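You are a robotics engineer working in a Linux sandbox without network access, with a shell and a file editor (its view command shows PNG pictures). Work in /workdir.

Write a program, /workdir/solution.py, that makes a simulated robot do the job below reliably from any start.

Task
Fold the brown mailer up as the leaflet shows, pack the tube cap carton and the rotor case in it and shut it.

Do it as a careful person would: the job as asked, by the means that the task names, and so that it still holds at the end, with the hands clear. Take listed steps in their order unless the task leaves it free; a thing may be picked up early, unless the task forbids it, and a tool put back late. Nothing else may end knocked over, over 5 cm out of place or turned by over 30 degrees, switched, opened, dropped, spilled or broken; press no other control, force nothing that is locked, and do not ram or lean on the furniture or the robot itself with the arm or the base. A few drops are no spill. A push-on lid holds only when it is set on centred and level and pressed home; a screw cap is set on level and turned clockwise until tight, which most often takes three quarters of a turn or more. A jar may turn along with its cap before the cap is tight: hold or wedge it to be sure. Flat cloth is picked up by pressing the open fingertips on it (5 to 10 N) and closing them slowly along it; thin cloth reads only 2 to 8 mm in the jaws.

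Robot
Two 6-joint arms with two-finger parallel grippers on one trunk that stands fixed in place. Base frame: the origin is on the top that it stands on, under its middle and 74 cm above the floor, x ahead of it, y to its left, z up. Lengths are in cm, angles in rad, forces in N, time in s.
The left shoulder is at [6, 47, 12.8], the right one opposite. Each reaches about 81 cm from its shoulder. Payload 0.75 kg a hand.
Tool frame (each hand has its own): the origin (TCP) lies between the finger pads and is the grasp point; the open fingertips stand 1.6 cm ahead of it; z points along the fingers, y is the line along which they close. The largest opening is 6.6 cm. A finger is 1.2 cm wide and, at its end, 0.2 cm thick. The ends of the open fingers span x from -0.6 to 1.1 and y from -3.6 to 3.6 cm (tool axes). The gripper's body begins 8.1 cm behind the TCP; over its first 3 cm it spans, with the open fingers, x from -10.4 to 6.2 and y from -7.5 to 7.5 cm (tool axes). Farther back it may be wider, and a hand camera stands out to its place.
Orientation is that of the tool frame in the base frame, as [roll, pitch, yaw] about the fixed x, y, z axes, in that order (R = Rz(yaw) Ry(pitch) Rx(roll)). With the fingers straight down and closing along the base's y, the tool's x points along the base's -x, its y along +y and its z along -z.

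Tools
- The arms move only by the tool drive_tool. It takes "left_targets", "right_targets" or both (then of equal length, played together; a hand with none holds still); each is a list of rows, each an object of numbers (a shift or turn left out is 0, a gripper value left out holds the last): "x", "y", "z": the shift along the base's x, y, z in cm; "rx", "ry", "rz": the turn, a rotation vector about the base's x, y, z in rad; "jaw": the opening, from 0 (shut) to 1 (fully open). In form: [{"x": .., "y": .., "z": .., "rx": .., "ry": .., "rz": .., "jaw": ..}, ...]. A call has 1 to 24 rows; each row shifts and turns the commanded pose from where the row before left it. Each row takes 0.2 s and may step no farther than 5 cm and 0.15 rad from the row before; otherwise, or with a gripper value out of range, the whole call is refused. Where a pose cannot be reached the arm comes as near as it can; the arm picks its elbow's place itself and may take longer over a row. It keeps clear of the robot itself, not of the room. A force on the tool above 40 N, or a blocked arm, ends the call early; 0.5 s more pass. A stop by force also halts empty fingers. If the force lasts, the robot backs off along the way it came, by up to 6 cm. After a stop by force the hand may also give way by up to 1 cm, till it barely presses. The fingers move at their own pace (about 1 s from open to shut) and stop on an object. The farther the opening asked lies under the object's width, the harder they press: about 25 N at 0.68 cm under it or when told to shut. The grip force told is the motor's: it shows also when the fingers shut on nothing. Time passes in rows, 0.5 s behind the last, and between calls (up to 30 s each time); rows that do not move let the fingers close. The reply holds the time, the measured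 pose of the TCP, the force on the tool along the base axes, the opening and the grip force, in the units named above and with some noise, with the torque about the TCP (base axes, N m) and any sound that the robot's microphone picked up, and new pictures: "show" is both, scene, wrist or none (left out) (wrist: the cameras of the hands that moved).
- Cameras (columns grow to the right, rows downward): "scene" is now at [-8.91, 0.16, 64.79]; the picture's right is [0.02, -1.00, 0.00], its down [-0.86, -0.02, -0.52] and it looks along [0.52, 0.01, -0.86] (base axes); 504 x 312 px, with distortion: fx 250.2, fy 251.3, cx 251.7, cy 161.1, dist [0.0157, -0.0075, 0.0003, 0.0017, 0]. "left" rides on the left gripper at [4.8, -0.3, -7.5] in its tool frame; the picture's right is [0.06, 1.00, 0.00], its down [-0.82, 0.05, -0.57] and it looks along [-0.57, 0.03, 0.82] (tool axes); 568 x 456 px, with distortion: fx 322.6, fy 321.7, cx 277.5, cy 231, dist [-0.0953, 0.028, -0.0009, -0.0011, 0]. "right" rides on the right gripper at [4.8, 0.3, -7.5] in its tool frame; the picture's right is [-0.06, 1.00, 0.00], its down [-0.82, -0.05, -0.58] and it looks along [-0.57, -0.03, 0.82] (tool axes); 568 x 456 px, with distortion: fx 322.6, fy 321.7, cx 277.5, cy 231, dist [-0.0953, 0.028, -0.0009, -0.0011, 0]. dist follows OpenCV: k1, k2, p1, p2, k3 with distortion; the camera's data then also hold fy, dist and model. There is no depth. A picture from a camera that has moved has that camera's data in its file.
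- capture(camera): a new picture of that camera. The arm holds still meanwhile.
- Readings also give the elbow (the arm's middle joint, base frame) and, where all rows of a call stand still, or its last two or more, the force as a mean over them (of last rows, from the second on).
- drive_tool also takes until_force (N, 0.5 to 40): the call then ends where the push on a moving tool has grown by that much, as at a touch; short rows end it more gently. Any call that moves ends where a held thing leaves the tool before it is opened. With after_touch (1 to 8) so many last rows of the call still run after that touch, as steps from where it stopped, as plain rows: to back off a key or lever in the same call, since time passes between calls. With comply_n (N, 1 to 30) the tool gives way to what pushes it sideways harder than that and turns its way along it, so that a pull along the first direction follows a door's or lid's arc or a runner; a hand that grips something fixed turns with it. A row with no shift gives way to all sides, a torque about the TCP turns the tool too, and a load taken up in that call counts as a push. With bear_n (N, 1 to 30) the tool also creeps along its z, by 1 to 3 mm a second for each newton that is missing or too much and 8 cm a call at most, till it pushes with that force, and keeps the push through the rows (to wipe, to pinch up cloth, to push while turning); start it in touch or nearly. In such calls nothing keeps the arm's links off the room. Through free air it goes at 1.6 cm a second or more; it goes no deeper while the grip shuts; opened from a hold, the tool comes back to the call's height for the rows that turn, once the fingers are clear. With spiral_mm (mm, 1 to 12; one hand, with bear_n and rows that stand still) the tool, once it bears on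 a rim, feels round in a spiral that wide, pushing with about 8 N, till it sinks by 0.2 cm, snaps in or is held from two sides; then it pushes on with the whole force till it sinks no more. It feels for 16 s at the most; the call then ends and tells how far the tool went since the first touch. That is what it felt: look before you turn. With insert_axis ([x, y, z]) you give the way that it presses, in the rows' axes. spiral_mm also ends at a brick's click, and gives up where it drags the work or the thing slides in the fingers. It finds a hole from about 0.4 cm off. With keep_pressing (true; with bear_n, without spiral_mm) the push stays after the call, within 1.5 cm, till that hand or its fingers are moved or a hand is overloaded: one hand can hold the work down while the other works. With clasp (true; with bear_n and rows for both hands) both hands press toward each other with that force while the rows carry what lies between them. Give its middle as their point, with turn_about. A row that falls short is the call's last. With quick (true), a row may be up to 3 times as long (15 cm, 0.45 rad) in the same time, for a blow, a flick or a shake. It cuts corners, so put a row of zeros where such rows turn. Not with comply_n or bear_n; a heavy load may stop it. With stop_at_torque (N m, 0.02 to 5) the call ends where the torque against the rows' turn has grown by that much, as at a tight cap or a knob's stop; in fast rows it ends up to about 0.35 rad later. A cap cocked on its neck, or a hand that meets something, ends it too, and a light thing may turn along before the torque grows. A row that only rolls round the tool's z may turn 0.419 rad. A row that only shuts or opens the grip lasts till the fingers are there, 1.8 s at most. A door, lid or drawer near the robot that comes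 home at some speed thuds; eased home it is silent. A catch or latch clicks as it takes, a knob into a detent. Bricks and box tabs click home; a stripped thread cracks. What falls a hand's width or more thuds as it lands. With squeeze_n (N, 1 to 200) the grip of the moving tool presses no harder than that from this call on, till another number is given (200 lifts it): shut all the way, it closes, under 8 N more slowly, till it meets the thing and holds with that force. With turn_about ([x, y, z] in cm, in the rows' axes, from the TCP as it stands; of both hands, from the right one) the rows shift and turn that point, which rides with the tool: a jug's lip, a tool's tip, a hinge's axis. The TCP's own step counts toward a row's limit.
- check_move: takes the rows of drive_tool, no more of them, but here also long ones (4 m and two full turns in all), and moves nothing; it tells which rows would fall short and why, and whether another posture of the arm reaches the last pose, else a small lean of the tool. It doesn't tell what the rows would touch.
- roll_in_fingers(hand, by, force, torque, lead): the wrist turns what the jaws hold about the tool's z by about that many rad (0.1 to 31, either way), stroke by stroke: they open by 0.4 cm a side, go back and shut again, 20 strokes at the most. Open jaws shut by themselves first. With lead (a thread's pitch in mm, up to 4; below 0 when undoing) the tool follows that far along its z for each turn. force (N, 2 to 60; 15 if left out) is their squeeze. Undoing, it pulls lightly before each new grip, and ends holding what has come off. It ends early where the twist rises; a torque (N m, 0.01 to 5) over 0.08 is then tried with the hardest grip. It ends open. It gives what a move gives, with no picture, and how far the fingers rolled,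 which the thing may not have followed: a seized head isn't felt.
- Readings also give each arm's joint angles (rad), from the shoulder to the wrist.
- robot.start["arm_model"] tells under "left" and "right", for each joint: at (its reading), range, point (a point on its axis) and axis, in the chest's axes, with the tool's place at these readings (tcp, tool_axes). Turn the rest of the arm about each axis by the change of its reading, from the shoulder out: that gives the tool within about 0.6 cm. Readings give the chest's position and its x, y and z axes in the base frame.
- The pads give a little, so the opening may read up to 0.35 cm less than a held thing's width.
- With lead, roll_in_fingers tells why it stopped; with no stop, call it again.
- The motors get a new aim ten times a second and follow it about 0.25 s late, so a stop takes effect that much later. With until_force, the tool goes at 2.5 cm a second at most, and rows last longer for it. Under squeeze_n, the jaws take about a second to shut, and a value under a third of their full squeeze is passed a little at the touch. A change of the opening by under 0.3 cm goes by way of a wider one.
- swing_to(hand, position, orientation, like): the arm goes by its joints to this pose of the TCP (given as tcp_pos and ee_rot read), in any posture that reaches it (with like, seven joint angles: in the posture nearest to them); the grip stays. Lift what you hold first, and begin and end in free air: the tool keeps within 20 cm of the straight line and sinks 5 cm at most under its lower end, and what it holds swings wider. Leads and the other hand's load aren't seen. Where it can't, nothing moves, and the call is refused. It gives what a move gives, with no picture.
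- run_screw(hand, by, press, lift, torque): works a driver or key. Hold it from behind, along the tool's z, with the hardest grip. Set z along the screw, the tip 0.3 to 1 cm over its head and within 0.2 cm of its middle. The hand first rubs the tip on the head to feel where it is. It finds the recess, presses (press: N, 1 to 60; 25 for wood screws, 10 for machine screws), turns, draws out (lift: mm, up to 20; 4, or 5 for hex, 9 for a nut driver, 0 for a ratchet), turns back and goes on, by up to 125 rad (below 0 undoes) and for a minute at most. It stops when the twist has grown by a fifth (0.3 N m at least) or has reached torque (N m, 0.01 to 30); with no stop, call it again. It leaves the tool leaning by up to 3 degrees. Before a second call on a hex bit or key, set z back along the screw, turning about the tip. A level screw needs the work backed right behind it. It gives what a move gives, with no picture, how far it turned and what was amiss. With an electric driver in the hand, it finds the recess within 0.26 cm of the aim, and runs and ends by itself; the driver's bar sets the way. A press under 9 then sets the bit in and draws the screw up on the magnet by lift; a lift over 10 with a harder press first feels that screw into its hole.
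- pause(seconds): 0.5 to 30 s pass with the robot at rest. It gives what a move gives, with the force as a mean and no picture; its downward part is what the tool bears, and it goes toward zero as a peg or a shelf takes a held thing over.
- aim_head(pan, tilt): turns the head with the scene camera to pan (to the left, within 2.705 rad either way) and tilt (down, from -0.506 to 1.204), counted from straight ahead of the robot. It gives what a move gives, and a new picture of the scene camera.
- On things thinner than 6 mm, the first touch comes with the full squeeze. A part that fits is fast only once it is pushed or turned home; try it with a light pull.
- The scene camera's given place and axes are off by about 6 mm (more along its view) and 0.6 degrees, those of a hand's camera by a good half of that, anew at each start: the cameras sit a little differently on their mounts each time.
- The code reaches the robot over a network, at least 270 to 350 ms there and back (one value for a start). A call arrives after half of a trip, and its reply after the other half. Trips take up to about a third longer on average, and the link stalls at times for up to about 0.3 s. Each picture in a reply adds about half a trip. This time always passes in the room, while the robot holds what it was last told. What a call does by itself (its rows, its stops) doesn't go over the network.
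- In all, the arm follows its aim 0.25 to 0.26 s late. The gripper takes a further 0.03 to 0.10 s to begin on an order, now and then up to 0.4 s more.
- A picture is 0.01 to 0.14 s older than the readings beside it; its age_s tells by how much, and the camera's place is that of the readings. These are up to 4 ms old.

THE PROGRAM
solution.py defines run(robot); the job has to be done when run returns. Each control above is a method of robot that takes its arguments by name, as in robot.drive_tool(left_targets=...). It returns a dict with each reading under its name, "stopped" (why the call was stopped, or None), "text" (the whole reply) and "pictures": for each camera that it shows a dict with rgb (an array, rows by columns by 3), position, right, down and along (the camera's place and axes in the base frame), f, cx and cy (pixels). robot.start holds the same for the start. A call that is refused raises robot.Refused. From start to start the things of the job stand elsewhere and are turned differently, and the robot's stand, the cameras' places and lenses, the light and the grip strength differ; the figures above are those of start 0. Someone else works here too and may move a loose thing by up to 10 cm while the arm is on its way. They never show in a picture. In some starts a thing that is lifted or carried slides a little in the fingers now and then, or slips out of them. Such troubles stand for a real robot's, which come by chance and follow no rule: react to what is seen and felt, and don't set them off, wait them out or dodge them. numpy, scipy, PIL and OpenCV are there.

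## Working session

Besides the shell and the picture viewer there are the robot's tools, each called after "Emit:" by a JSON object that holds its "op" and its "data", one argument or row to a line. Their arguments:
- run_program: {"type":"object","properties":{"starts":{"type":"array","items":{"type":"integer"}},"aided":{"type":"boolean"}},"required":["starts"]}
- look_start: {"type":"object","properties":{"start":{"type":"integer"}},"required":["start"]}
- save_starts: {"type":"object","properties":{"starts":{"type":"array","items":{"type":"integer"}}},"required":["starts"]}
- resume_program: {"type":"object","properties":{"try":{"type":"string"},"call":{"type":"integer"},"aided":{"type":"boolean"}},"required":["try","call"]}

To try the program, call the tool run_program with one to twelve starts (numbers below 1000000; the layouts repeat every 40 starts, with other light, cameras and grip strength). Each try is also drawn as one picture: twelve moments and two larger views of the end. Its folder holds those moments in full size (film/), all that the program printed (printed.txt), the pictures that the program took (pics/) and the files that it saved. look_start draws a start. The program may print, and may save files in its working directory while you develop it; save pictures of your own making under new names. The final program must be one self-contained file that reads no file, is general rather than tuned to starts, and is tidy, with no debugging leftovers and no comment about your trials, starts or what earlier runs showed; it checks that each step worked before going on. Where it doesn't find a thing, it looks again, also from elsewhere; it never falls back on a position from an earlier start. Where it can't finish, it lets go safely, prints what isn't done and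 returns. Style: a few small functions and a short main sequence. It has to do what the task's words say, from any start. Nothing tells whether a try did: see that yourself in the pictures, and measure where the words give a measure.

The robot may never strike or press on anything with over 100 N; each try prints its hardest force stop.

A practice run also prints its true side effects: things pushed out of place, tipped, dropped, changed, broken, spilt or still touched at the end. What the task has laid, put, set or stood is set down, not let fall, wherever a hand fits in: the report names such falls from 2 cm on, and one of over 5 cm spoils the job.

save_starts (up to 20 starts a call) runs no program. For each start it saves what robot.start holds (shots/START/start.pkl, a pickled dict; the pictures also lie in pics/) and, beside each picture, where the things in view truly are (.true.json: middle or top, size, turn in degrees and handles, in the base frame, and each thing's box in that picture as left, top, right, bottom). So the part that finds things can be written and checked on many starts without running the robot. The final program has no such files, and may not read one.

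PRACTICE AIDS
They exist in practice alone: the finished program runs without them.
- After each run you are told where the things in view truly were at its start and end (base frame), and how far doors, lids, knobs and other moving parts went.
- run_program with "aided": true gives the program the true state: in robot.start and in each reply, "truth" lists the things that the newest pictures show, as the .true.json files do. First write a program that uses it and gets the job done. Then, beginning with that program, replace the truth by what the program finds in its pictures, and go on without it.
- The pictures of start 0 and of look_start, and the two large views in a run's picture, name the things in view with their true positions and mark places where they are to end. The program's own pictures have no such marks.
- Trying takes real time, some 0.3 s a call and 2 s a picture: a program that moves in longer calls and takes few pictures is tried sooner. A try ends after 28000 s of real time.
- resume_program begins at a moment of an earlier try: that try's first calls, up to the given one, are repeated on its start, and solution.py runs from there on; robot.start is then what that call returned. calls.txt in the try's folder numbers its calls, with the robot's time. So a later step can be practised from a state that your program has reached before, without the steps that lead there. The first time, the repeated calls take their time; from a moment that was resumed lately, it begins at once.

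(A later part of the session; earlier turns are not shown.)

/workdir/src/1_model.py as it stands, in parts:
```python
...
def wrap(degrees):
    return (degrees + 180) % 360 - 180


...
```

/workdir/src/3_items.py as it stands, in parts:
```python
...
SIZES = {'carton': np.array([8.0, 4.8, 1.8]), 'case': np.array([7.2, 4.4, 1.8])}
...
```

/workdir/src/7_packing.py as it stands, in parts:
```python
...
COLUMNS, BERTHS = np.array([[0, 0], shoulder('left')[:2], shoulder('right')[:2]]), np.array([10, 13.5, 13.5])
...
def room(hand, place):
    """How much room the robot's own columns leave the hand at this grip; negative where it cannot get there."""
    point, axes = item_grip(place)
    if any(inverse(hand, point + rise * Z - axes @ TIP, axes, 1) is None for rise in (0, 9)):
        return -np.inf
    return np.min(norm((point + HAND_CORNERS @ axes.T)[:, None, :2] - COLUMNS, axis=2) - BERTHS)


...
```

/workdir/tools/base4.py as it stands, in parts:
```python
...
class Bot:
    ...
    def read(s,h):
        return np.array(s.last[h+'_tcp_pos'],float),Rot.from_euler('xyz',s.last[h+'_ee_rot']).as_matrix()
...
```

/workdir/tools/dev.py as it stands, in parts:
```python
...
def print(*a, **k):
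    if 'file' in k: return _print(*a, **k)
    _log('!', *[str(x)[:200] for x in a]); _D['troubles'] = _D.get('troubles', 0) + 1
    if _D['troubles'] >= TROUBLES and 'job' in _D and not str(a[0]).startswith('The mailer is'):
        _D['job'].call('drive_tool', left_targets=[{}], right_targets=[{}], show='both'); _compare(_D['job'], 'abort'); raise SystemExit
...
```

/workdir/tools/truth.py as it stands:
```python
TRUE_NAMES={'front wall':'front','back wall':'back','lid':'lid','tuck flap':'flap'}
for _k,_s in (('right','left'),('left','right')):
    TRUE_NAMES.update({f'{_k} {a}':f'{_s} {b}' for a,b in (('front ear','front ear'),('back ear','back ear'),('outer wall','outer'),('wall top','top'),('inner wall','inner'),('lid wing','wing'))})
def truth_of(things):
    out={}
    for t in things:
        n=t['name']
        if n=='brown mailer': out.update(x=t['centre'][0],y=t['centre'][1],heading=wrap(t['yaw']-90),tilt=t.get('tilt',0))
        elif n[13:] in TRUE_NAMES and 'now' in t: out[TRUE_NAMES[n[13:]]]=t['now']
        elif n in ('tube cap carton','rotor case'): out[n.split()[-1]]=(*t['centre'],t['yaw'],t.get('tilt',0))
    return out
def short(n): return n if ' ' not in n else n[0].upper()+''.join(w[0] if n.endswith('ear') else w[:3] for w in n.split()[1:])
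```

```bash
cd /workdir && ls runs | grep 071; grep -n "" runs/071_start59/printed.txt | tail -40 | cut -c1-260
```

```text
071_start43
071_start48
071_start50
071_start51
071_start52
071_start53
071_start54
071_start56
071_start57
071_start58
071_start59
071_start63
```

```bash
cd /workdir && ls runs/071_start59 | head -20; grep -n "pack" runs/071_start59/log.txt | cut -c1-250 | head -30
```

```text
calls.txt
film
film.png
log.txt
pics
printed.txt
snap001.pkl
snap002.pkl
snap003.pkl
snap004.pkl
snap005.pkl
snap006.pkl
snap007.pkl
snap008.pkl
snap009.pkl
snap010.pkl
snap011.pkl
snap012.pkl
snap013.pkl
snap014.pkl
382:== 15 pack carton from call 275 t=877 clock 06:00:24
387:277 883s pick<pack l[-6.3 34.7 9.7] lag[0. -0.1 0.1] F6 w6.60 
389:278 885s pick<pack l[-6.7 34.9 0.7] lag[-0.1 0.1 0. ] F3 w6.60 
391:280 889s pick<pack l[-6.7 34.9 3.6] lag[0. 0. 0.1] F4 w4.68 
392:281 890s pack l[-6.7 34.9 3.6] lag[0. 0. 0.2] F5 w4.68 
393:282 894s carry_low<pack l[1. 16. 3.6] lag[0. 0. 0.2] F6 w4.68 
394:283 895s pack l[1. 16. 8.3] lag[-0. 0.1 -0.1] F4 w4.68 
395:284 900s put<pack l[-0.3 2.6 1. ] lag[-0.1 0. -0.1] F6 w4.68 
396:285 901s put<pack l[-0.4 2.6 0.8] lag[-0. 0.1 -0.2] F2 w5.47 
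397:286 904s put<pack l[-0.3 2.6 12. ] lag[0. 0.1 -0.3] F2 w5.47 
401:== 16 pack case from call 287 t=909 clock 06:01:10
411:! pack (case): row 1 (row 1: the arm would meet the robot's body; short by 0.8 cm and 0.017 rad).
427:! pack (case): row 1 (row 1: the arm would meet the robot's body; short by 2.0 cm and 0.017 rad).
443:! pack (case): row 1 (row 1: the arm would meet the robot's body; short by 1.7 cm and 0.017 rad).
459:! pack (case): row 1 (row 1: the arm would meet the robot's body; short by 1.9 cm and 0.017 rad).
```

```bash
cd /workdir && for s in 51 56 63; do echo == $s; grep -n -A14 "== *2\|crease_front" runs/071_start$s/log.txt | cut -c1-200 | head -42; done
```

```text
== 51
73:== 2 crease_front_wall right from call 49 t=159 clock 05:41:04
74-50 162s look_from<find_items l[6.2 20.9 19. ] lag[-0. -0. 0.] F0 w6.61 r[7.3 -21.1 19. ] lag[0.1 -0. 0. ] F4 w6.54 
75-   item carton left 0.45 [ 13.2 -43.9   0.  165. ] err -0.66,-72.78,-87 z0.9 tilt 0
76-   item case left 0.81 [ 12.1 -29.8   0.   76.9] err 0.68,-0.70,3 z0.9 tilt 0
77-   item carton right 0.73 [14.4 29.5  0.  69.7] err 0.50,0.62,-2 z0.9 tilt 0
78-   item case right 0.00 [ 26.  -54.    0.  -24.5] err 14.56,-24.94,82 z0.9 tilt 0
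79-   item carton scene 0.85 [14.5 29.   0.  71.6] err 0.62,0.10,-0 z0.9 tilt 0
80-   item case scene 0.99 [ 12.5 -29.    0.   73.1] err 1.08,0.10,-1 z0.9 tilt 0
81-51 166s approach<crease r[5.2 -3. 5.3] lag[-0.2 -0.1 -0. ] F8 w6.54 rot[0.1 -0.2 0.3] 
82-   #20 glance 0.97 at 22.2,0.2,-1 agree 0.98 clear 7 err 0.85,0.13,0.5
83:52 168s crease<crease_front_wall r[5.2 -3. 0.3] lag[-0.2 -0.3 -0.2] F10 w6.58 rot[-0.4 0. 0.7] 
84:53 170s crease<crease_front_wall r[5.2 -3. 0.3] lag[-0.1 -0.2 -0.1] F6 w6.58 rot[-0.5 0.3 0.7] 
85:54 171s crease<crease_front_wall r[5.2 -3. 0.3] lag[-0.1 -0.2 -0.2] F26 w6.61 rot[-0.2 -0.6 1.2] 
86-55 173s grip<crease r[5.2 -3. 0.3] lag[-0.4 -0.2 -0.1] F5 w5.67 rot[-0.6 -0. 1.4] stopped in row 1 (right hand): the force on the tool passed its limit at 40 N (the readings are from after the stop
87:! crease_front_wall (right): stopped in row 1 (right hand): the force on the tool passed its limit at 40 N (the readings are from after the stop); the commanded pose is now the measured one.
88-56 175s release<let_go l[6.2 22.4 26.6] lag[-0.1 0. -0.2] F4 w6.61 
89-57 177s release<let_go r[5.2 -3.1 8.2] lag[-0.2 -0.2 -0.4] F4 w6.61 
90-58 178s swing<route 
91-59 180s swing<route 
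92-60 183s look_from<survey l[6.3 20.9 19. ] lag[0. -0.1 -0.1] F2 w6.61 r[7.4 -21. 19. ] lag[0.3 0.1 -0. ] F3 w6.61 
93-   #21 follow 0.92 at 22.0,0.4,-2 agree 0.92 clear 191 err 0.92,0.20,0.5
94-61 185s look_from<find_items l[6.4 20.8 19. ] lag[0. -0.1 -0.1] F2 w6.61 r[7.6 -21.2 19. ] lag[0.2 0.1 -0.1] F2 w6.61 
95-   item carton left 0.39 [ 12.8 -45.6   0.  139.9] err -1.14,-74.50,68 z0.9 tilt 0
96-   item case left 0.77 [ 12.2 -29.6   0.   76.9] err 0.76,-0.54,3 z0.9 tilt 0
97-   item carton right 0.69 [14.6 29.6  0.  72.6] err 0.66,0.70,1 z0.9 tilt 0
98-   item case right 0.00 [ 26.  -54.    0.  -24.5] err 14.56,-24.94,82 z0.9 tilt 0
99-   item carton scene 0.85 [14.6 29.   0.  72.6] err 0.70,0.10,1 z0.9 tilt 0
100-   item case scene 0.99 [ 12.5 -29.    0.   73.1] err 1.08,0.10,-1 z0.9 tilt 0
101-62 189s approach<crease r[5.2 -3. 5.3] lag[-0.1 0. -0.1] F8 w6.61 rot[0. -0.1 0.1] 
--
103:63 192s crease<crease_front_wall r[5.2 -3. 0.3] lag[-0.1 -0.2 -0.2] F12 w6.61 rot[-0.2 -0. 0.5] 
104:64 193s crease<crease_front_wall r[5.2 -3. 0.3] lag[-0.2 -0.2 -0.1] F9 w6.61 rot[0.1 -0. 0.1] 
105:65 195s crease<crease_front_wall r[5.2 -3. 0.3] lag[-0.1 -0.2 -0.2] F27 w6.61 rot[-0.4 -0.8 1.3] 
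106-66 196s grip<crease r[5.2 -3. 0.3] lag[-0.4 -0.2 -0.1] F3 w5.71 rot[-0.6 -0.3 1.5] stopped in row 1 (right hand): the force on the tool passed its limit at 40 N (the readings are from after the st
107:! crease_front_wall (right): stopped in row 1 (right hand): the force on the tool passed its limit at 40 N (the readings are from after the stop); the commanded pose is now the measured one.
108-67 199s release<let_go l[6.5 22.3 26.3] lag[0.1 0.1 -0.2] F3 w6.61 
109-68 201s release<let_go r[5.2 -3.2 8.2] lag[-0.1 -0.2 -0.3] F4 w6.54 
110-69 203s swing<route 
111-70 205s swing<route 
112-71 207s look_from<survey l[6.5 20.9 19. ] lag[-0.1 -0.1 0. ] F2 w6.61 r[7.7 -21.1 19. ] lag[0. 0.1 -0.1] F2 w6.54 
113-   #24 follow 0.92 at 22.1,0.4,-2 agree 0.92 clear 196 err 0.98,0.21,0.7
114-72 210s look_from<find_items l[6.1 20.9 19. ] lag[-0.1 -0.1 -0. ] F2 w6.61 r[7.8 -21.1 19. ] lag[-0. 0.1 -0.1] F2 w6.54 
== 56
64:== 2 crease_front_wall right from call 40 t=140 clock 05:41:11
65-41 143s look_from<find_items l[5.7 20.7 19. ] lag[-0.1 0. 0.1] F1 w6.60 r[8.5 -21.2 19. ] lag[0.1 0. 0. ] F4 w6.57 
66-   item carton left 0.21 [  2.8 -39.2   0.   64.9] err -12.84,-73.34,-0 z0.9 tilt 0
67-   item case left 0.71 [ 12.5 -32.3   0.   51.7] err -0.42,-0.42,1 z0.9 tilt 0
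68-   item carton right 0.39 [15.8 35.   0.  56.6] err 0.20,0.90,-8 z0.9 tilt 0
69-   item case right 0.00 [ 26.  -54.    0.  -24.5] err 13.06,-22.14,-75 z0.9 tilt 0
70-   item carton scene 0.77 [16.3 34.1  0.  63.8] err 0.68,0.02,-1 z0.9 tilt 0
71-   item case scene 0.86 [ 12.6 -32.    0.   54.1] err -0.30,-0.10,3 z0.9 tilt 0
72-42 147s approach<crease r[5.2 -3. 5.3] lag[-0. 0. -0.] F8 w6.57 rot[0.1 0.2 0.3] 
73-   #20 glance 0.99 at 21.9,0.7,-4 agree 0.99 clear 5 err -0.06,-0.06,-0.9
74:43 150s crease<crease_front_wall r[5.2 -3. 0.3] lag[0.1 0. 0.4] F17 w6.51 rot[-0. -0.1 -0.3] 
75:44 151s crease<crease_front_wall r[5.2 -3. 0.3] lag[0. 0. -0.] F9 w6.57 rot[-0.2 -0.2 0.2] 
76:45 153s crease<crease_front_wall r[5.2 -3. 0.3] lag[0.1 0. -0.1] F25 w6.60 rot[-0.3 -0.6 0.6] 
77-46 159s grip<crease r[5.2 -3. 0.3] lag[-0.3 0. -0. ] F27 w5.67 rot[-0.5 -0.1 1.2] 
78:47 163s crease<crease_front_wall r[5.3 -2.9 0.3] lag[-1.8 -0.2 -2. ] F16 w0.00 rot[-0.7 3.6 0.1] 
79:48 167s crease<crease_front_wall r[5.3 -2.9 8.3] lag[0. -0. 0.] F7 w0.60 rot[-0.2 -0. 0.1] 
80-49 170s look_from<survey l[5.7 20.7 19. ] lag[-0.1 0. 0.2] F1 w6.60 r[8.5 -21.2 19. ] lag[0. 0.1 0. ] F5 w6.60 
81-   #21 follow 0.90 at 22.5,0.5,-4 agree 0.91 clear 215 err -0.10,-0.04,-0.1
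82:! crease_front_wall (right) did not take.
83-50 172s look_from<find_items l[5. 21. 19.] lag[-0.1 0. 0.2] F0 w6.60 r[8. -20.9 19. ] lag[0. 0.1 -0. ] F5 w6.60 
84-   item carton left 0.44 [ 13.4 -38.5   0.  141.2] err -2.20,-72.58,76 z0.9 tilt 0
85-   item case left 0.74 [ 12.3 -32.4   0.   51.8] err -0.58,-0.46,1 z0.9 tilt 0
86-   item carton right 0.38 [15.7 35.3  0.  61. ] err 0.12,1.18,-4 z0.9 tilt 0
87-   item case right 0.00 [ 26.  -54.    0.  -24.5] err 13.06,-22.14,-75 z0.9 tilt 0
88-   item carton scene 0.77 [16.3 34.1  0.  63.8] err 0.68,0.02,-1 z0.9 tilt 0
89-   item case scene 0.86 [ 12.5 -32.    0.   54.1] err -0.38,-0.10,3 z0.9 tilt 0
90-51 176s approach<crease r[5.2 -3. 5.3] lag[-0.1 0.2 0.1] F8 w6.60 rot[0.1 -0.2 0.1] 
91-   #23 glance 0.99 at 22.5,0.5,-4 agree 0.99 clear 5 err -0.11,-0.05,-0.2
92:52 179s crease<crease_front_wall r[5.2 -3. 0.3] lag[-0.2 0. 0.4] F16 w6.51 rot[-0.1 0. -0.2] 
93:53 181s crease<crease_front_wall r[5.2 -3. 0.3] lag[-0.2 -0. 0. ] F9 w6.60 rot[-0.3 0.2 0.3] 
94:54 182s crease<crease_front_wall r[5.2 -3. 0.3] lag[-0.2 0. -0. ] F26 w6.60 rot[-0.4 -0.5 0.8] 
95-55 188s grip<crease r[5.2 -3. 0.3] lag[-0.5 0.1 -0. ] F27 w5.91 rot[-0.5 -0.1 1.2] 
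96:56 191s crease<crease_front_wall r[5.3 -3. 0.8] lag[0. 0. -0.3] F2 w6.60 rot[-0.3 0.2 0. ] 
97:57 192s crease<crease_front_wall r[5.3 -3. 0.3] lag[0.1 0.1 -0. ] F29 w6.57 rot[-0.1 -0.1 0. ] 
98-58 199s grip<crease r[5.3 -3. 0.3] lag[-0.4 0.1 0. ] F30 w5.40 rot[-0.1 0.1 0.7] 
99:59 201s crease<crease_front_wall r[5.1 -3. 0.8] lag[0. -0.1 -0.1] F10 w6.60 rot[-0.1 -0.1 0.2] 
100:60 203s crease<crease_front_wall r[5.1 -3. 0.3] lag[-0.1 -0.2 -0. ] F29 w6.60 rot[-0.3 -0.2 0.1] 
101-61 209s grip<crease r[5.1 -3. 0.3] lag[-0.3 -0.2 -0. ] F29 w5.91 rot[-0.3 -0.1 0.7] 
102:62 211s crease<crease_front_wall r[5.2 -3. 0.8] lag[-0.2 0.1 0.1] F4 w6.60 rot[0. 0.2 -0.1] 
103:63 213s crease<crease_front_wall r[5.2 -3. 0.3] lag[-0. -0. -0.] F28 w6.60 rot[-0.1 -0.2 0.1] 
104-64 219s grip<crease r[5.2 -3. 0.3] lag[-0.4 0. 0. ] F29 w5.88 rot[-0.2 -0. 0.8] 
105:65 223s crease<crease_front_wall r[5.2 -3. 0.3] lag[-1.5 -0.2 -1.9] F13 w0.51 rot[-0.4 3.2 -0.4] 
== 63
124:== 2 crease_front_wall right from call 89 t=272 clock 05:43:36
125-90 275s look_from<find_items l[7.7 20.8 19. ] lag[0. 0.2 0.1] F1 w6.60 r[7.9 -21.2 19. ] lag[0. 0.1 -0. ] F4 w6.60 
126-   item carton left 0.49 [ 22.2 -36.7   0.   65.4] err -0.50,-0.58,-2 z0.9 tilt 0
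127-   item case left 0.00 [ -5.3 -11.6   0.  -10.1] err -28.22,-45.06,-11 z0.9 tilt 0
128-   item carton right 0.33 [13.9  8.9  0.  98.6] err -8.82,44.98,32 z0.9 tilt 0
129-   item case right 0.65 [23.3 33.6  0.   1.4] err 0.42,0.10,0 z0.9 tilt 0
130-   item carton scene 0.84 [ 22.4 -36.5   0.   63.4] err -0.26,-0.42,-4 z0.9 tilt 0
131-   item case scene 0.97 [23.4 33.2  0.   0. ] err 0.50,-0.30,-1 z0.9 tilt 0
132-91 278s approach<crease r[5.2 -3. 5.3] lag[-0.1 0.2 0. ] F8 w6.60 rot[0. -0.1 0.1] 
133-   #32 glance 0.99 at 21.2,0.4,-0 agree 0.99 clear 5 err -0.05,-0.16,-0.1
134:92 281s crease<crease_front_wall r[5.2 -3. 0.3] lag[0. 0. 0.4] F21 w6.51 rot[-0.1 -0.2 -0.6] 
135:93 283s crease<crease_front_wall r[5.2 -3. 0.3] lag[-0. -0. 0.] F9 w6.60 rot[-0.2 -0.3 0.5] 
136:94 284s crease<crease_front_wall r[5.2 -3. 0.3] lag[-0. -0. 0.] F26 w6.60 rot[-0. -0.7 0.9] 
137-95 285s grip<crease r[5.2 -3. 0.3] lag[-0.3 -0. 0. ] F7 w5.88 rot[-0.4 -0.2 1.4] stopped in row 1 (right hand): the force on the tool passed its limit at 40 N (the readings are from after the stop
138:! crease_front_wall (right): stopped in row 1 (right hand): the force on the tool passed its limit at 40 N (the readings are from after the stop); the commanded pose is now the measured one.
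139-96 287s release<let_go l[7.8 22.3 26.6] lag[0. 0.1 -0.1] F5 w6.60 
140-97 290s release<let_go r[5. -2.9 8.4] lag[-0. -0.1 -0.4] F3 w6.54 
141-98 291s swing<route 
142-99 293s swing<route 
143-100 296s look_from<survey l[7.8 20.6 19. ] lag[-0.1 0. -0.1] F3 w6.60 r[7.9 -21.4 19. ] lag[0.1 -0.1 0. ] F3 w6.54 
144-   #33 follow 0.90 at 20.6,0.3,-1 agree 0.92 clear 196 err 0.01,-0.30,-0.7
145-101 298s look_from<find_items l[8.1 20.8 19. ] lag[-0.1 -0. -0.2] F1 w6.60 r[8.7 -21.2 19. ] lag[0.1 -0.1 -0.1] F2 w6.54 
146-   item carton left 0.49 [ 22.2 -36.5   0.   66.4] err -0.50,-0.42,-1 z0.9 tilt 0
147-   item case left 0.01 [ -5.4 -13.2   0.  139.4] err -28.30,-46.66,-42 z0.9 tilt 0
148-   item carton right 0.36 [ 14.1   8.8   0.  101. ] err -8.62,44.86,34 z0.9 tilt 0
149-   item case right 0.66 [23.3 33.6  0.   1.4] err 0.38,0.10,0 z0.9 tilt 0
150-   item carton scene 0.83 [ 22.4 -36.5   0.   62.4] err -0.26,-0.42,-5 z0.9 tilt 0
151-   item case scene 0.97 [23.4 33.2  0.   0. ] err 0.50,-0.30,-1 z0.9 tilt 0
152-102 302s approach<crease r[5.2 -3. 5.3] lag[-0.2 0.1 0. ] F8 w6.54 rot[0.3 0.1 0.3] 
--
154:103 304s crease<crease_front_wall r[5.2 -3. 0.3] lag[0. -0. 0.4] F18 w6.48 rot[-0.2 -0. -0.3] 
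155:104 306s crease<crease_front_wall r[5.2 -3. 0.3] lag[-0. -0.1 0. ] F9 w6.57 rot[0.1 -0.1 0. ] 
156:105 308s crease<crease_front_wall r[5.2 -3. 0.3] lag[-0. -0. -0.] F23 w6.60 rot[-0.2 -0.8 0.9] 
157-106 310s grip<crease r[5.2 -3. 0.3] lag[-0.3 0. -0. ] F27 w5.73 rot[-0.2 -0.5 1.3] 
158:107 314s crease<crease_front_wall r[5.4 -3. 0.3] lag[-1.8 -0.3 -2. ] F11 w0.00 rot[-0.5 3.3 -0.1] 
159:108 318s crease<crease_front_wall r[5.4 -3. 8.3] lag[0.2 -0. 0. ] F7 w0.60 rot[-0. -0.2 0.1] 
160-109 320s look_from<survey l[8.2 20.6 19. ] lag[-0.1 -0. -0.3] F1 w6.60 r[8.6 -21.4 19. ] lag[0. 0.1 0.1] F5 w6.57 
161-   #36 follow 0.90 at 21.3,0.0,-1 agree 0.92 clear 202 err 0.05,-0.28,-0.3
162:! crease_front_wall (right) did not take.
163-110 323s look_from<find_items l[7.3 21.2 19. ] lag[-0.1 -0. -0.3] F1 w6.60 r[8.2 -20.8 19. ] lag[-0. 0.1 0. ] F5 w6.57 
164-   item carton left 0.49 [ 22.2 -36.6   0.   66.4] err -0.46,-0.46,-1 z0.9 tilt 0
165-   item case left 0.00 [ -5.8 -13.3   0.  158.3] err -28.74,-46.82,-23 z0.9 tilt 0
```

```bash
cd /workdir && cat > tools/front.py <<'EOF'
import glob,re,sys
for d in sorted(glob.glob('runs/0[6-9]*')+glob.glob('runs/1*')):
    if d[5:8] < sys.argv[1]: continue
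    try: L=open(d+'/log.txt').read().split('\n')
    except: continue
    out=[];cur=None;x=None
    for i,l in enumerate(L):
        g=re.search(r'glance \S+ at ([\d.]+)',l)
        if g: x=g[1]
        if 'approach<crease' in l and re.search(r'r\[5\.\d -3\.',l): cur={'n':0};out.append(cur);continue
        if cur is None: continue
        if l.startswith('==') or 'survey' in l: cur=None;continue
        m=re.search(r'(grip<crease|crease<crease_front_wall)\S* r\[(.*?)\] lag\[(.*?)\] F(\d+) w([\d.]+)(.*)',l)
        if not m: continue
        cur['n']+=1
        if cur['n']==1: cur['t']=m[3].split()[2];cur['x']=x
        if m[1][0]=='g': cur['w']=m[5];cur['res']='STOP' if 'stopped' in l else '?';cur['g']=i;cur['F']=m[4]
        elif cur.get('g')==i-1 and float(m[2].split()[2])<.6: cur['res']='ok' if float(m[5])>4 else 'SLIP'
    print(d[5:],' | '.join(f"x{c.get('x')} touch{c.get('t')} w{c.get('w')} {c.get('res')}" for c in out))
EOF
python3 tools/front.py 066; sed -n 401,428p runs/071_start59/log.txt | cut -c1-220
```

```text
066_start19 
066_start3 
066_start30 
066_start36 
066_start37 
066_start8 
067_start8 
068_start14 x23.1 touch0.1 w5.88 SLIP | x23.1 touch0.1 w6.00 SLIP | x23.4 touch0.1 w5.90 ok
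068_start19 x22.2 touch-0. w5.91 ok
068_start23 x22.4 touch0.3 w5.94 SLIP | x23.0 touch0.3 w5.91 SLIP
068_start3 x22.8 touch-0. w5.87 ok
068_start33 x23.3 touch0.1 w5.74 ok
068_start36 x22.9 touch-0.2 w5.87 ok
068_start37 x22.9 touch0.1 w5.70 ok
068_start8 x23.1 touch0.1 w5.71 ok
069_start0 x22.0 touch0.4 w5.74 SLIP | x23.0 touch0.3 w5.71 ok
069_start1 x22.3 touch0.3 w5.80 ok
069_start15 x21.8 touch0.2 w5.62 ok
069_start2 x22.2 touch0.3 w5.77 ok
069_start36 x21.9 touch-0.2 w5.70 ok
069_start4 x22.3 touch0.5 w5.75 ok
069_start5 x22.6 touch0.2 w5.77 ok
069_start6 x22.2 touch0.3 w5.72 SLIP | x23.2 touch0.2 w5.70 SLIP | x22.5 touch0.3 w5.70 SLIP
069_start7 x22.3 touch0.4 w5.72 ok
069_start9 x22.1 touch0.2 w5.71 SLIP | x23.2 touch0.2 w5.68 ok
070_start36 
071_start43 x21.7 touch-0. w5.74 ok
071_start48 x21.9 touch0.2 w5.68 ok
071_start50 x21.6 touch-0. w5.85 ok
071_start51 x22.2 touch-0.2 w5.67 STOP | x21.9 touch-0.2 w5.71 STOP | x21.9 touch-0.2 w5.77 ok
071_start52 x21.8 touch-0. w5.75 ok
071_start53 x22.1 touch0.1 w5.67 ok
071_start54 x22.6 touch0.2 w5.63 ok
071_start56 x21.9 touch0.4 w5.67 SLIP | x22.5 touch0.4 w5.88 SLIP | x22.4 touch0.3 w5.67 ok
071_start57 x22.4 touch0.3 w5.78 ok
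071_start58 x22.4 touch0.2 w5.78 ok
071_start59 x21.3 touch-0. w6.05 ok
071_start63 x21.2 touch0.4 w5.88 STOP | x20.6 touch0.4 w5.73 SLIP | x21.2 touch0.4 w5.61 ok
== 16 pack case from call 287 t=909 clock 06:01:10
288 911s look_from<find_items l[4.2 20.8 19. ] lag[-0. -0. -0.1] F5 w6.58 r[2.6 -21.1 19. ] lag[-0.1 -0.2 -0.2] F1 w6.58 
   item case left 0.03 [ -5.7 -11.8   0.  172.2] err -12.72,21.20,20 z0.9 tilt 0
   item case right 0.00 [ 26.  -54.    0.  -24.5] err 18.96,-21.04,4 z0.9 tilt 0
   item case scene 0.91 [  7.7 -32.9   0.  150. ] err 0.68,0.08,-2 z0.9 tilt 0
289 915s pull_clear<pick r[-19.2 -32.3 9.8] lag[0.1 0. -0. ] F4 w1.51 
290 916s pull_clear<pick r[-18.2 -26.3 1.8] lag[-1.1 -6. 3.4] F3 w1.51 right hand out of reach, approached as far as the arm can: row 3 (row 3: the arm would meet the robot's body; short by 0.6 cm and 0.0 rad)
291 918s pull_clear<pick l[4.2 20.8 19. ] lag[-0.1 0. 0. ] F3 w6.58 r[-18.2 -26.3 1.8] lag[-1.1 -6. 3.4] F3 w1.51 right hand out of reach, approached as far as the arm can: row 1 (row 1: the arm would meet the robot's bo
292 919s pull_clear<pick l[4.2 20.8 19. ] lag[0.2 0.1 0.2] F3 w6.58 r[-18.2 -26.3 1.8] lag[-1.1 -6.1 3.4] F3 w1.51 right hand out of reach, approached as far as the arm can: row 1 (row 1: the arm would meet the robot's b
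293 920s pull_clear<pick l[4.2 20.8 19. ] lag[0.1 0. 0.1] F2 w6.58 r[-18.2 -26.3 1.8] lag[-1. -6.1 3.4] F2 w1.51 right hand out of reach, approached as far as the arm can: row 1 (row 1: the arm would meet the robot's bod
! pack (case): row 1 (row 1: the arm would meet the robot's body; short by 0.8 cm and 0.017 rad).
294 922s release<let_go l[4.3 22.4 26.7] lag[-0.3 -0.1 -0.6] F4 w6.58 
295 924s release<let_go r[-19.8 -31.9 13. ] lag[0.1 -0.2 -0.1] F4 w3.50 
296 926s swing<route 
297 928s swing<route 
298 930s look_from<survey l[4.2 20.8 19. ] lag[0.2 -0.1 -0.1] F3 w6.58 r[2.6 -21.1 19. ] lag[0.4 0.2 0.1] F3 w6.60 
   #74 follow 0.90 at 25.6,0.1,2 agree 0.90 clear 90 err 0.24,0.36,1.1 Rtop=85(+5) Rinn=95(-5)
299 933s look_from<find_items l[4.1 20.8 19. ] lag[0.1 -0.1 -0.1] F1 w6.58 r[2.6 -21.2 19. ] lag[0.4 0.2 0. ] F2 w6.60 
   item case left 0.02 [ -5.6 -11.2   0.    1.1] err -12.60,21.84,29 z0.9 tilt 0
   item case right 0.00 [ 26.  -54.    0.  -24.5] err 18.96,-21.04,4 z0.9 tilt 0
   item case scene 0.92 [  7.7 -32.9   0.  150. ] err 0.68,0.08,-2 z0.9 tilt 0
300 936s pull_clear<pick r[-19.2 -32.3 9.8] lag[0. 0.2 -0.1] F5 w1.51 
301 938s pull_clear<pick r[-18.2 -26.4 1.8] lag[-0.8 -5.8 2.8] F3 w1.51 right hand out of reach, approached as far as the arm can: row 4 (row 4: the arm would meet the robot's body; short by 1.7 cm and 0.0 rad)
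302 939s pull_clear<pick l[4.1 20.8 19. ] lag[0. -0. -0.3] F6 w6.58 r[-18.2 -26.4 1.8] lag[-0.8 -5.8 2.8] F2 w1.51 right hand out of reach, approached as far as the arm can: row 1 (row 1: the arm would meet the robot's b
303 940s pull_clear<pick l[4.1 20.8 19. ] lag[-0.2 0. 0.3] F5 w6.58 r[-18.2 -26.4 1.8] lag[-0.8 -5.9 2.8] F3 w1.51 right hand out of reach, approached as far as the arm can: row 1 (row 1: the arm would meet the robot's b
304 942s pull_clear<pick l[4.1 20.8 19. ] lag[-0.1 0. 0.3] F2 w6.58 r[-18.2 -26.4 1.8] lag[-0.8 -5.9 2.7] F2 w1.51 right hand out of reach, approached as far as the arm can: row 1 (row 1: the arm would meet the robot's b
! pack (case): row 1 (row 1: the arm would meet the robot's body; short by 2.0 cm and 0.017 rad).
305 944s release<let_go l[4. 22.4 26.9] lag[0.1 0.1 -0.6] F3 w6.58 
```

```bash
cd /workdir && cat tools/lib.py tools/build.py | head -80; sed -n 1,110p src/1_model.py
```

```text
import glob,pickle,json,time,sys
for f in sorted(glob.glob('/workdir/src/[0-9]*.py')): exec(compile(open(f).read(),f,'exec'))
np.set_printoptions(precision=2,suppress=True,linewidth=200)
exec(open('/workdir/tools/truth.py').read())
from PIL import Image
def overlay(view,box):
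    im=view.rgb.astype(np.uint8).copy();P,px,n,pan=view.outline(box.edges())
    if len(P):
        off,seen=view.find_edges(px,n,np.full(len(P),5.))
        for p,o,s,k in zip(px,off,seen,n):
            cv2.circle(im,tuple((p*4).round().astype(int)),4,(0,255,0) if s and abs(o)<1.5 else (255,255,0) if s else (255,0,0),-1,shift=2)
    return im
def montage(ims,cols,sc=1,out='/workdir/v/a.png'):
    W=int(max(i.shape[1] for i in ims)*sc);H=int(max(i.shape[0] for i in ims)*sc);im=Image.new('RGB',(W*cols,H*-(-len(ims)//cols)))
    for k,i in enumerate(ims): im.paste(Image.fromarray(i).resize((int(i.shape[1]*sc),int(i.shape[0]*sc)),Image.LANCZOS),(k%cols*W,k//cols*H))
    im.save(out)
"""build.py final | dev [last=K] [spy=1,2] [from=RUN:STEP]"""
import sys,glob,pickle,base64
src=''.join(open(f).read() for f in sorted(glob.glob('/workdir/src/[0-9]*.py')))
if sys.argv[1]=='dev':
    o=dict(a.split('=') for a in sys.argv[2:]);first=0;state=None
    if 'weak' in o: src=src.replace('FULL_SQUEEZE = 200','FULL_SQUEEZE = '+o['weak'])
    if 'from' in o:
        run,k=o['from'].split(':');first=int(k);d=glob.glob(f'/workdir/runs/{run}*')[0];f=open(d+'/state.pkl','rb')
        while True:
            kk,calls,S=pickle.load(f)
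            if kk==first: break
        state=base64.b64encode(pickle.dumps(S)).decode();print('resume',d.split('/')[-1],'call',calls)
    src+='\n\n'+open('/workdir/tools/truth.py').read()+f"FINE={o.get('fine',0)}\nTROUBLES,FIRST,LAST,SPY,STATE={o.get('troubles',2)},{first},{o.get('last',99)},[{o.get('spy','')}],{state!r}\n"+open('/workdir/tools/dev.py').read()
    if 'extra' in o: src+=open(o['extra']).read()
open('/workdir/solution.py','w').write(src);print(len(src.split('\n')),'lines')
"""Folds the brown mailer as its leaflet shows, packs the carton and the case in it and shuts it.

Lengths are in cm and forces in N. Fold and lean angles are in degrees, joint angles in rad.
Moves are given in the mailer's frame: u towards its front wall, v to the left, z up.
"""
import re
from typing import NamedTuple

import cv2
import numpy as np
from numpy.linalg import norm
from scipy.ndimage import uniform_filter1d
from scipy.spatial.transform import Rotation

U, V, Z = np.eye(3)
SIDE = {'left': 1, 'right': -1}
OTHER = {'left': 'right', 'right': 'left'}


class Trouble(Exception):
    """A step cannot go on as it was planned."""


# ---------------------------------------------------------------- geometry

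def cos(degrees):
    return np.cos(np.radians(degrees))


def sin(degrees):
    return np.sin(np.radians(degrees))


def tan(degrees):
    return np.tan(np.radians(degrees))


def unit(vector):
    return np.asarray(vector, float) / norm(vector)


def spin(vector):
    """The rotation matrix of a rotation vector."""
    return cv2.Rodrigues(np.asarray(vector, float))[0]


def turn(axis, degrees):
    return spin(axis * np.radians(degrees))


def rotvec(rotation):
    return Rotation.from_matrix(rotation).as_rotvec()


def wrap(degrees):
    return (degrees + 180) % 360 - 180


def tool(fingers, jaws):
    """Tool axes with z along `fingers` and y as near to `jaws` as that allows."""
    z = unit(fingers)
    x = unit(np.cross(jaws, z))
    return np.column_stack([x, np.cross(z, x), z])


def lean(forward, leftward, jaws):
    """Tool axes of a hand that points down and leans so many degrees along u and v."""
    return tool([-tan(forward), -tan(leftward), -1], jaws)


class Hinge:
    """A crease through `point`, whose panel lies along `outward` while it is flat."""

    def __init__(self, point, outward):
        self.point, self.outward = np.array(point, float), outward
        self.axis = np.cross(outward, Z)

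    def along(self, angle):
        return self.outward * cos(angle) + Z * sin(angle)

    def normal(self, angle):
        return self.along(angle + 90)

    def at(self, angle, radius, above=0.):
        return self.point + radius * self.along(angle) + above * self.normal(angle)

    def hand(self, angle, flip=1, slant=0):
        """Tool axes with the fingers in the panel's plane, pointing at the crease."""
        return tool(-self.along(angle) - tan(slant) * self.axis, flip * self.normal(angle))


# ---------------------------------------------------------------- the arms

LIMITS = np.array([[-3.05, 3.05], [-1.81, 1.22], [0.035, 3.1], [-3.05, 3.05], [-1.83, 2.19], [-3.05, 3.05]])
FLANGE = np.array([[0., 0, 1], [0, 1, 0], [-1, 0, 0]])
WRIST_TO_TCP = 19.97
TIP = np.array([0, 0, 1.6])
STIFFNESS = np.array([215, 265, 227, 30, 37, 30]) * 100.       # N cm per rad
STICTION = np.array([1.67, 3.45, 7.8, 2.49, 3.11, 2.71]) / 1000  # rad


def shoulder(hand):
    return np.array([6, 47 * SIDE[hand], 12.8])


def chain(hand, q):
    """The tool's place and axes, and a point on each joint's axis and that axis."""
    k, root = -SIDE[hand], shoulder(hand)
    column = spin(Z * k * q[0])
    upper = column @ spin(V * q[1])
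```

```bash
cd /workdir && cat > /tmp/it.py <<'EOF'
exec(open('/workdir/tools/lib.py').read())
rows=[]
for L in range(40):
    T={}
    for c in ('left','right','scene'): T.update(truth_of(json.load(open(f'/workdir/shots/{L}/pics/000_{c}.true.json'))['things']))
    for n in SIZES:
        if n not in T: print(L,n,'missing');continue
        p=np.array([*T[n][:2],0,T[n][3]]);h='left' if p[1]>0 else 'right'
        r=[room(h,np.r_[p[:3],a]) for a in wrap(p[3]+np.array([0,180]))]
        rows.append((max(r),L,n,p,r,norm(p[:2]-COLUMNS,axis=1)))
rows.sort(key=lambda r:r[0])
for r in rows[:16]: print(r[1],r[2],r[3],np.round(r[4],1),r[5].round(1))
P=np.array([r[3] for r in rows]);print(P.min(0),P.max(0),abs(P[:,1]).min())
EOF
python3 /tmp/it.py; cat tools/dev.py | head -70
```

```text
19 case [  7. -33.   0. 152.] [-3.4 -7.5] [33.7 80.  14. ]
4 case [ 13.9 -31.7   0.  147. ] [-2.8 -3.8] [34.6 79.1 17.2]
33 carton [  8.4  31.9   0.  166. ] [-6.2 -2.5] [33.  15.3 78.9]
14 case [  5.  -33.6   0.   49. ] [-2.2 -6.6] [34.  80.6 13.4]
35 carton [ 18.9  39.1   0.  -10. ] [-1.5 -7.9] [43.4 15.1 87.1]
20 case [ 13.7 -31.    0.  140. ] [-1.4 -3.7] [33.9 78.4 17.8]
8 carton [  13.7   34.7    0.  -112. ] [-1.4 -6.4] [37.3 14.5 82.1]
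16 carton [  15.6   34.1    0.  -115. ] [-1.1 -5.3] [37.5 16.1 81.7]
31 case [  6.7 -29.5   0.  159. ] [-1.1 -4. ] [30.3 76.5 17.5]
36 case [  7.6 -31.3   0.   63. ] [-0.8 -7.7] [32.2 78.3 15.8]
38 case [ 24.4 -39.2   0.  -67. ] [-0.7 -0.7] [46.2 88.1 20. ]
16 case [  12.9  -31.9    0.  -129. ] [-8.6 -0.2] [34.4 79.2 16.6]
5 carton [ 18.3  35.9   0.  156. ] [-7.9 -0.1] [40.3 16.6 83.8]
34 case [  12.7  -32.2    0.  -144. ] [-5.4 -0.1] [34.6 79.5 16.2]
3 carton [ 11.   30.9   0.  -15. ] [ 0.1 -4.4] [32.8 16.9 78.1]
7 carton [ 19.5  37.5   0.  174. ] [-5.4  0.1] [42.3 16.5 85.6]
[   0.   -46.6    0.  -165. ] [ 32.5  39.1   0.  176. ] 16.1


# ================= development harness (not part of the final program)
import pickle, sys, base64, time
np.set_printoptions(precision=2, suppress=True, linewidth=200)
_LOG = open('log.txt', 'w'); _D = {'n': 0, 'calls': 0, 'last': {}, 'step': 0}
def _log(*a): print(*a, file=_LOG, flush=True)
_print = print
def print(*a, **k):
    if 'file' in k: return _print(*a, **k)
    _log('!', *[str(x)[:200] for x in a]); _D['troubles'] = _D.get('troubles', 0) + 1
    if _D['troubles'] >= TROUBLES and 'job' in _D and not str(a[0]).startswith('The mailer is'):
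        _D['job'].call('drive_tool', left_targets=[{}], right_targets=[{}], show='both'); _compare(_D['job'], 'abort'); raise SystemExit
def _caller():
    f = sys._getframe(2); out = []
    while f:
        n = f.f_code.co_name
        if n not in ('call', 'play', 'move', 'attempt', 'run', '<module>', '_play', '_call', '<genexpr>', '<dictcomp>', '_attempt', '_run') and f.f_globals is globals(): out.append(n)
        f = f.f_back
    return '<'.join(out[:2])
def _snap(job, tag):
    _D['n'] += 1; r = job.reply
    pickle.dump(dict(reply={k: v for k, v in r.items()}, box=dict(job.box.state), errors=job.sight.errors, table=job.sight.table, tag=tag), open(f"snap{_D['n']:03d}.pkl", 'wb'))
def _compare(job, tag, views=None):
    T = truth_of(job.reply.get('truth', [])); b = job.box
    s = f"   #{_D['n']} {tag} at {b['x']:.1f},{b['y']:.1f},{b['heading']:.0f}"
    if views: s += f" agree {job.sight.agreement(views):.2f} clear {sum(v.cover(b.edges()) for v in views)[1]:.0f}"
    if 'x' in T: s += f" err {b['x']-T['x']:.2f},{b['y']-T['y']:.2f},{wrap(b['heading']-T['heading']):.1f}" + (f" tilt {T['tilt']}" if T['tilt'] else '')
    for f in FOLDS:
        t = T.get(f, b[f] if not T else None)
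        if t is not None and (abs(t - _D['last'].get(f, 0)) > 3 or abs(t - b[f]) > 4):
            s += f" {short(f)}={t:.0f}" + (f"({b[f]-t:+.0f})" if abs(b[f]-t) > 1.5 else ''); _D['last'][f] = t
    _log(s)
_call0 = Job.call
def _call(job, control, **kw):
    if _D.get('spy') and control == 'drive_tool' and kw.get('show') == 'none' and not re.search('approach|look_from|release|hold|scoop|pinch', _caller()): kw['show'] = 'both' if FINE else 'wrist'; spy = True
    else: spy = False
    _call0(job, control, **kw); _D['calls'] += 1; r = job.reply; _D['job'] = job
    extra = ' | '.join(l for l in r['text'].split('\n') if not re.match(r'(t:|left_|right_|chest|head pan|left joints|right joints|stops so far)', l))
    s = f"{_D['calls']} {r['t']:.0f}s {_caller()}"
    for h in SIDE:
        if h + '_targets' in kw: s += f" {h[0]}{job.pose(h)[0].round(1)} lag{job.lag(h).round(1)} F{norm(r[h+'_contact_force']):.0f} w{job.width(h):.2f}" + (f" rot{np.degrees(rotvec(job.pose(h, True)[1] @ job.pose(h)[1].T)).round(1)}" if 'crease' in s else '')
    _log(re.sub(r'\[ +', '[', re.sub(r' +', ' ', s)), extra[:170])
    if r.get('pictures'): _snap(job, _caller())
    if spy:
        T = truth_of(r.get('truth', [])); _log('     spy', *[f'{short(f)}={T[f]:.0f}' for f in FOLDS if f in T and abs(T[f] - _D['last'].get(f, 0)) > 1.5], *([f"tilt {T['tilt']}"] if T.get('tilt') else []), *([f"err {job.box['x']-T['x']:.1f},{job.box['y']-T['y']:.1f},{wrap(job.box['heading']-T['heading']):.0f}"] if FINE and 'x' in T else []))
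        _D['last'].update({f: T[f] for f in FOLDS if f in T and abs(T[f] - _D['last'].get(f, 0)) > 1.5})
Job.call = _call
for _name in ('follow', 'glance'):
    def _wrap(f, name=_name):
        def g(sight, views, folds):
            a = sight.agreement(views)
            try: f(sight, views, folds)
            finally: _compare(_D['job'], f'{name} {a:.2f}', views)
        return g
    setattr(Sight, _name, _wrap(getattr(Sight, _name)))
_spot0 = spot_item
def spot_item(view, name, near=None):
    sc, p = _spot0(view, name, near); T = truth_of(_D['job'].reply.get('truth', []))
    _log(f"   item {name} {view.camera} {sc:.2f} {p.round(1)}", f"err {p[0]-T[name][0]:.2f},{p[1]-T[name][1]:.2f},{(p[3]-T[name][3]+90)%180-90:.0f} z{T[name][2]} tilt {T[name][4]}" if name in T else '')
    return sc, p
def _state(job): return dict(box=job.box.state, errors=job.sight.errors, table=job.sight.table, packed=job.packed, arms={h: vars(a) for h, a in job.arms.items()}, D={k: v for k, v in _D.items() if k != 'job'})
_attempt0 = attempt
def attempt(job, step, subject, least):
    k = next(i for i, s in enumerate(STEPS) if s[:2] == (step, subject))
    if k < FIRST: return
    if k == 0: _log('   offsets', *(np.degrees(a.offsets) for a in job.arms.values()))
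    pickle.dump((k, _D['calls'], _state(job)), open('state.pkl', 'ab'))
    if k >= LAST: raise SystemExit
    _log(f"== {k} {step.__name__} {subject} from call {_D['calls']} t={job.reply['t']:.0f} clock {time.strftime('%H:%M:%S')}")
```

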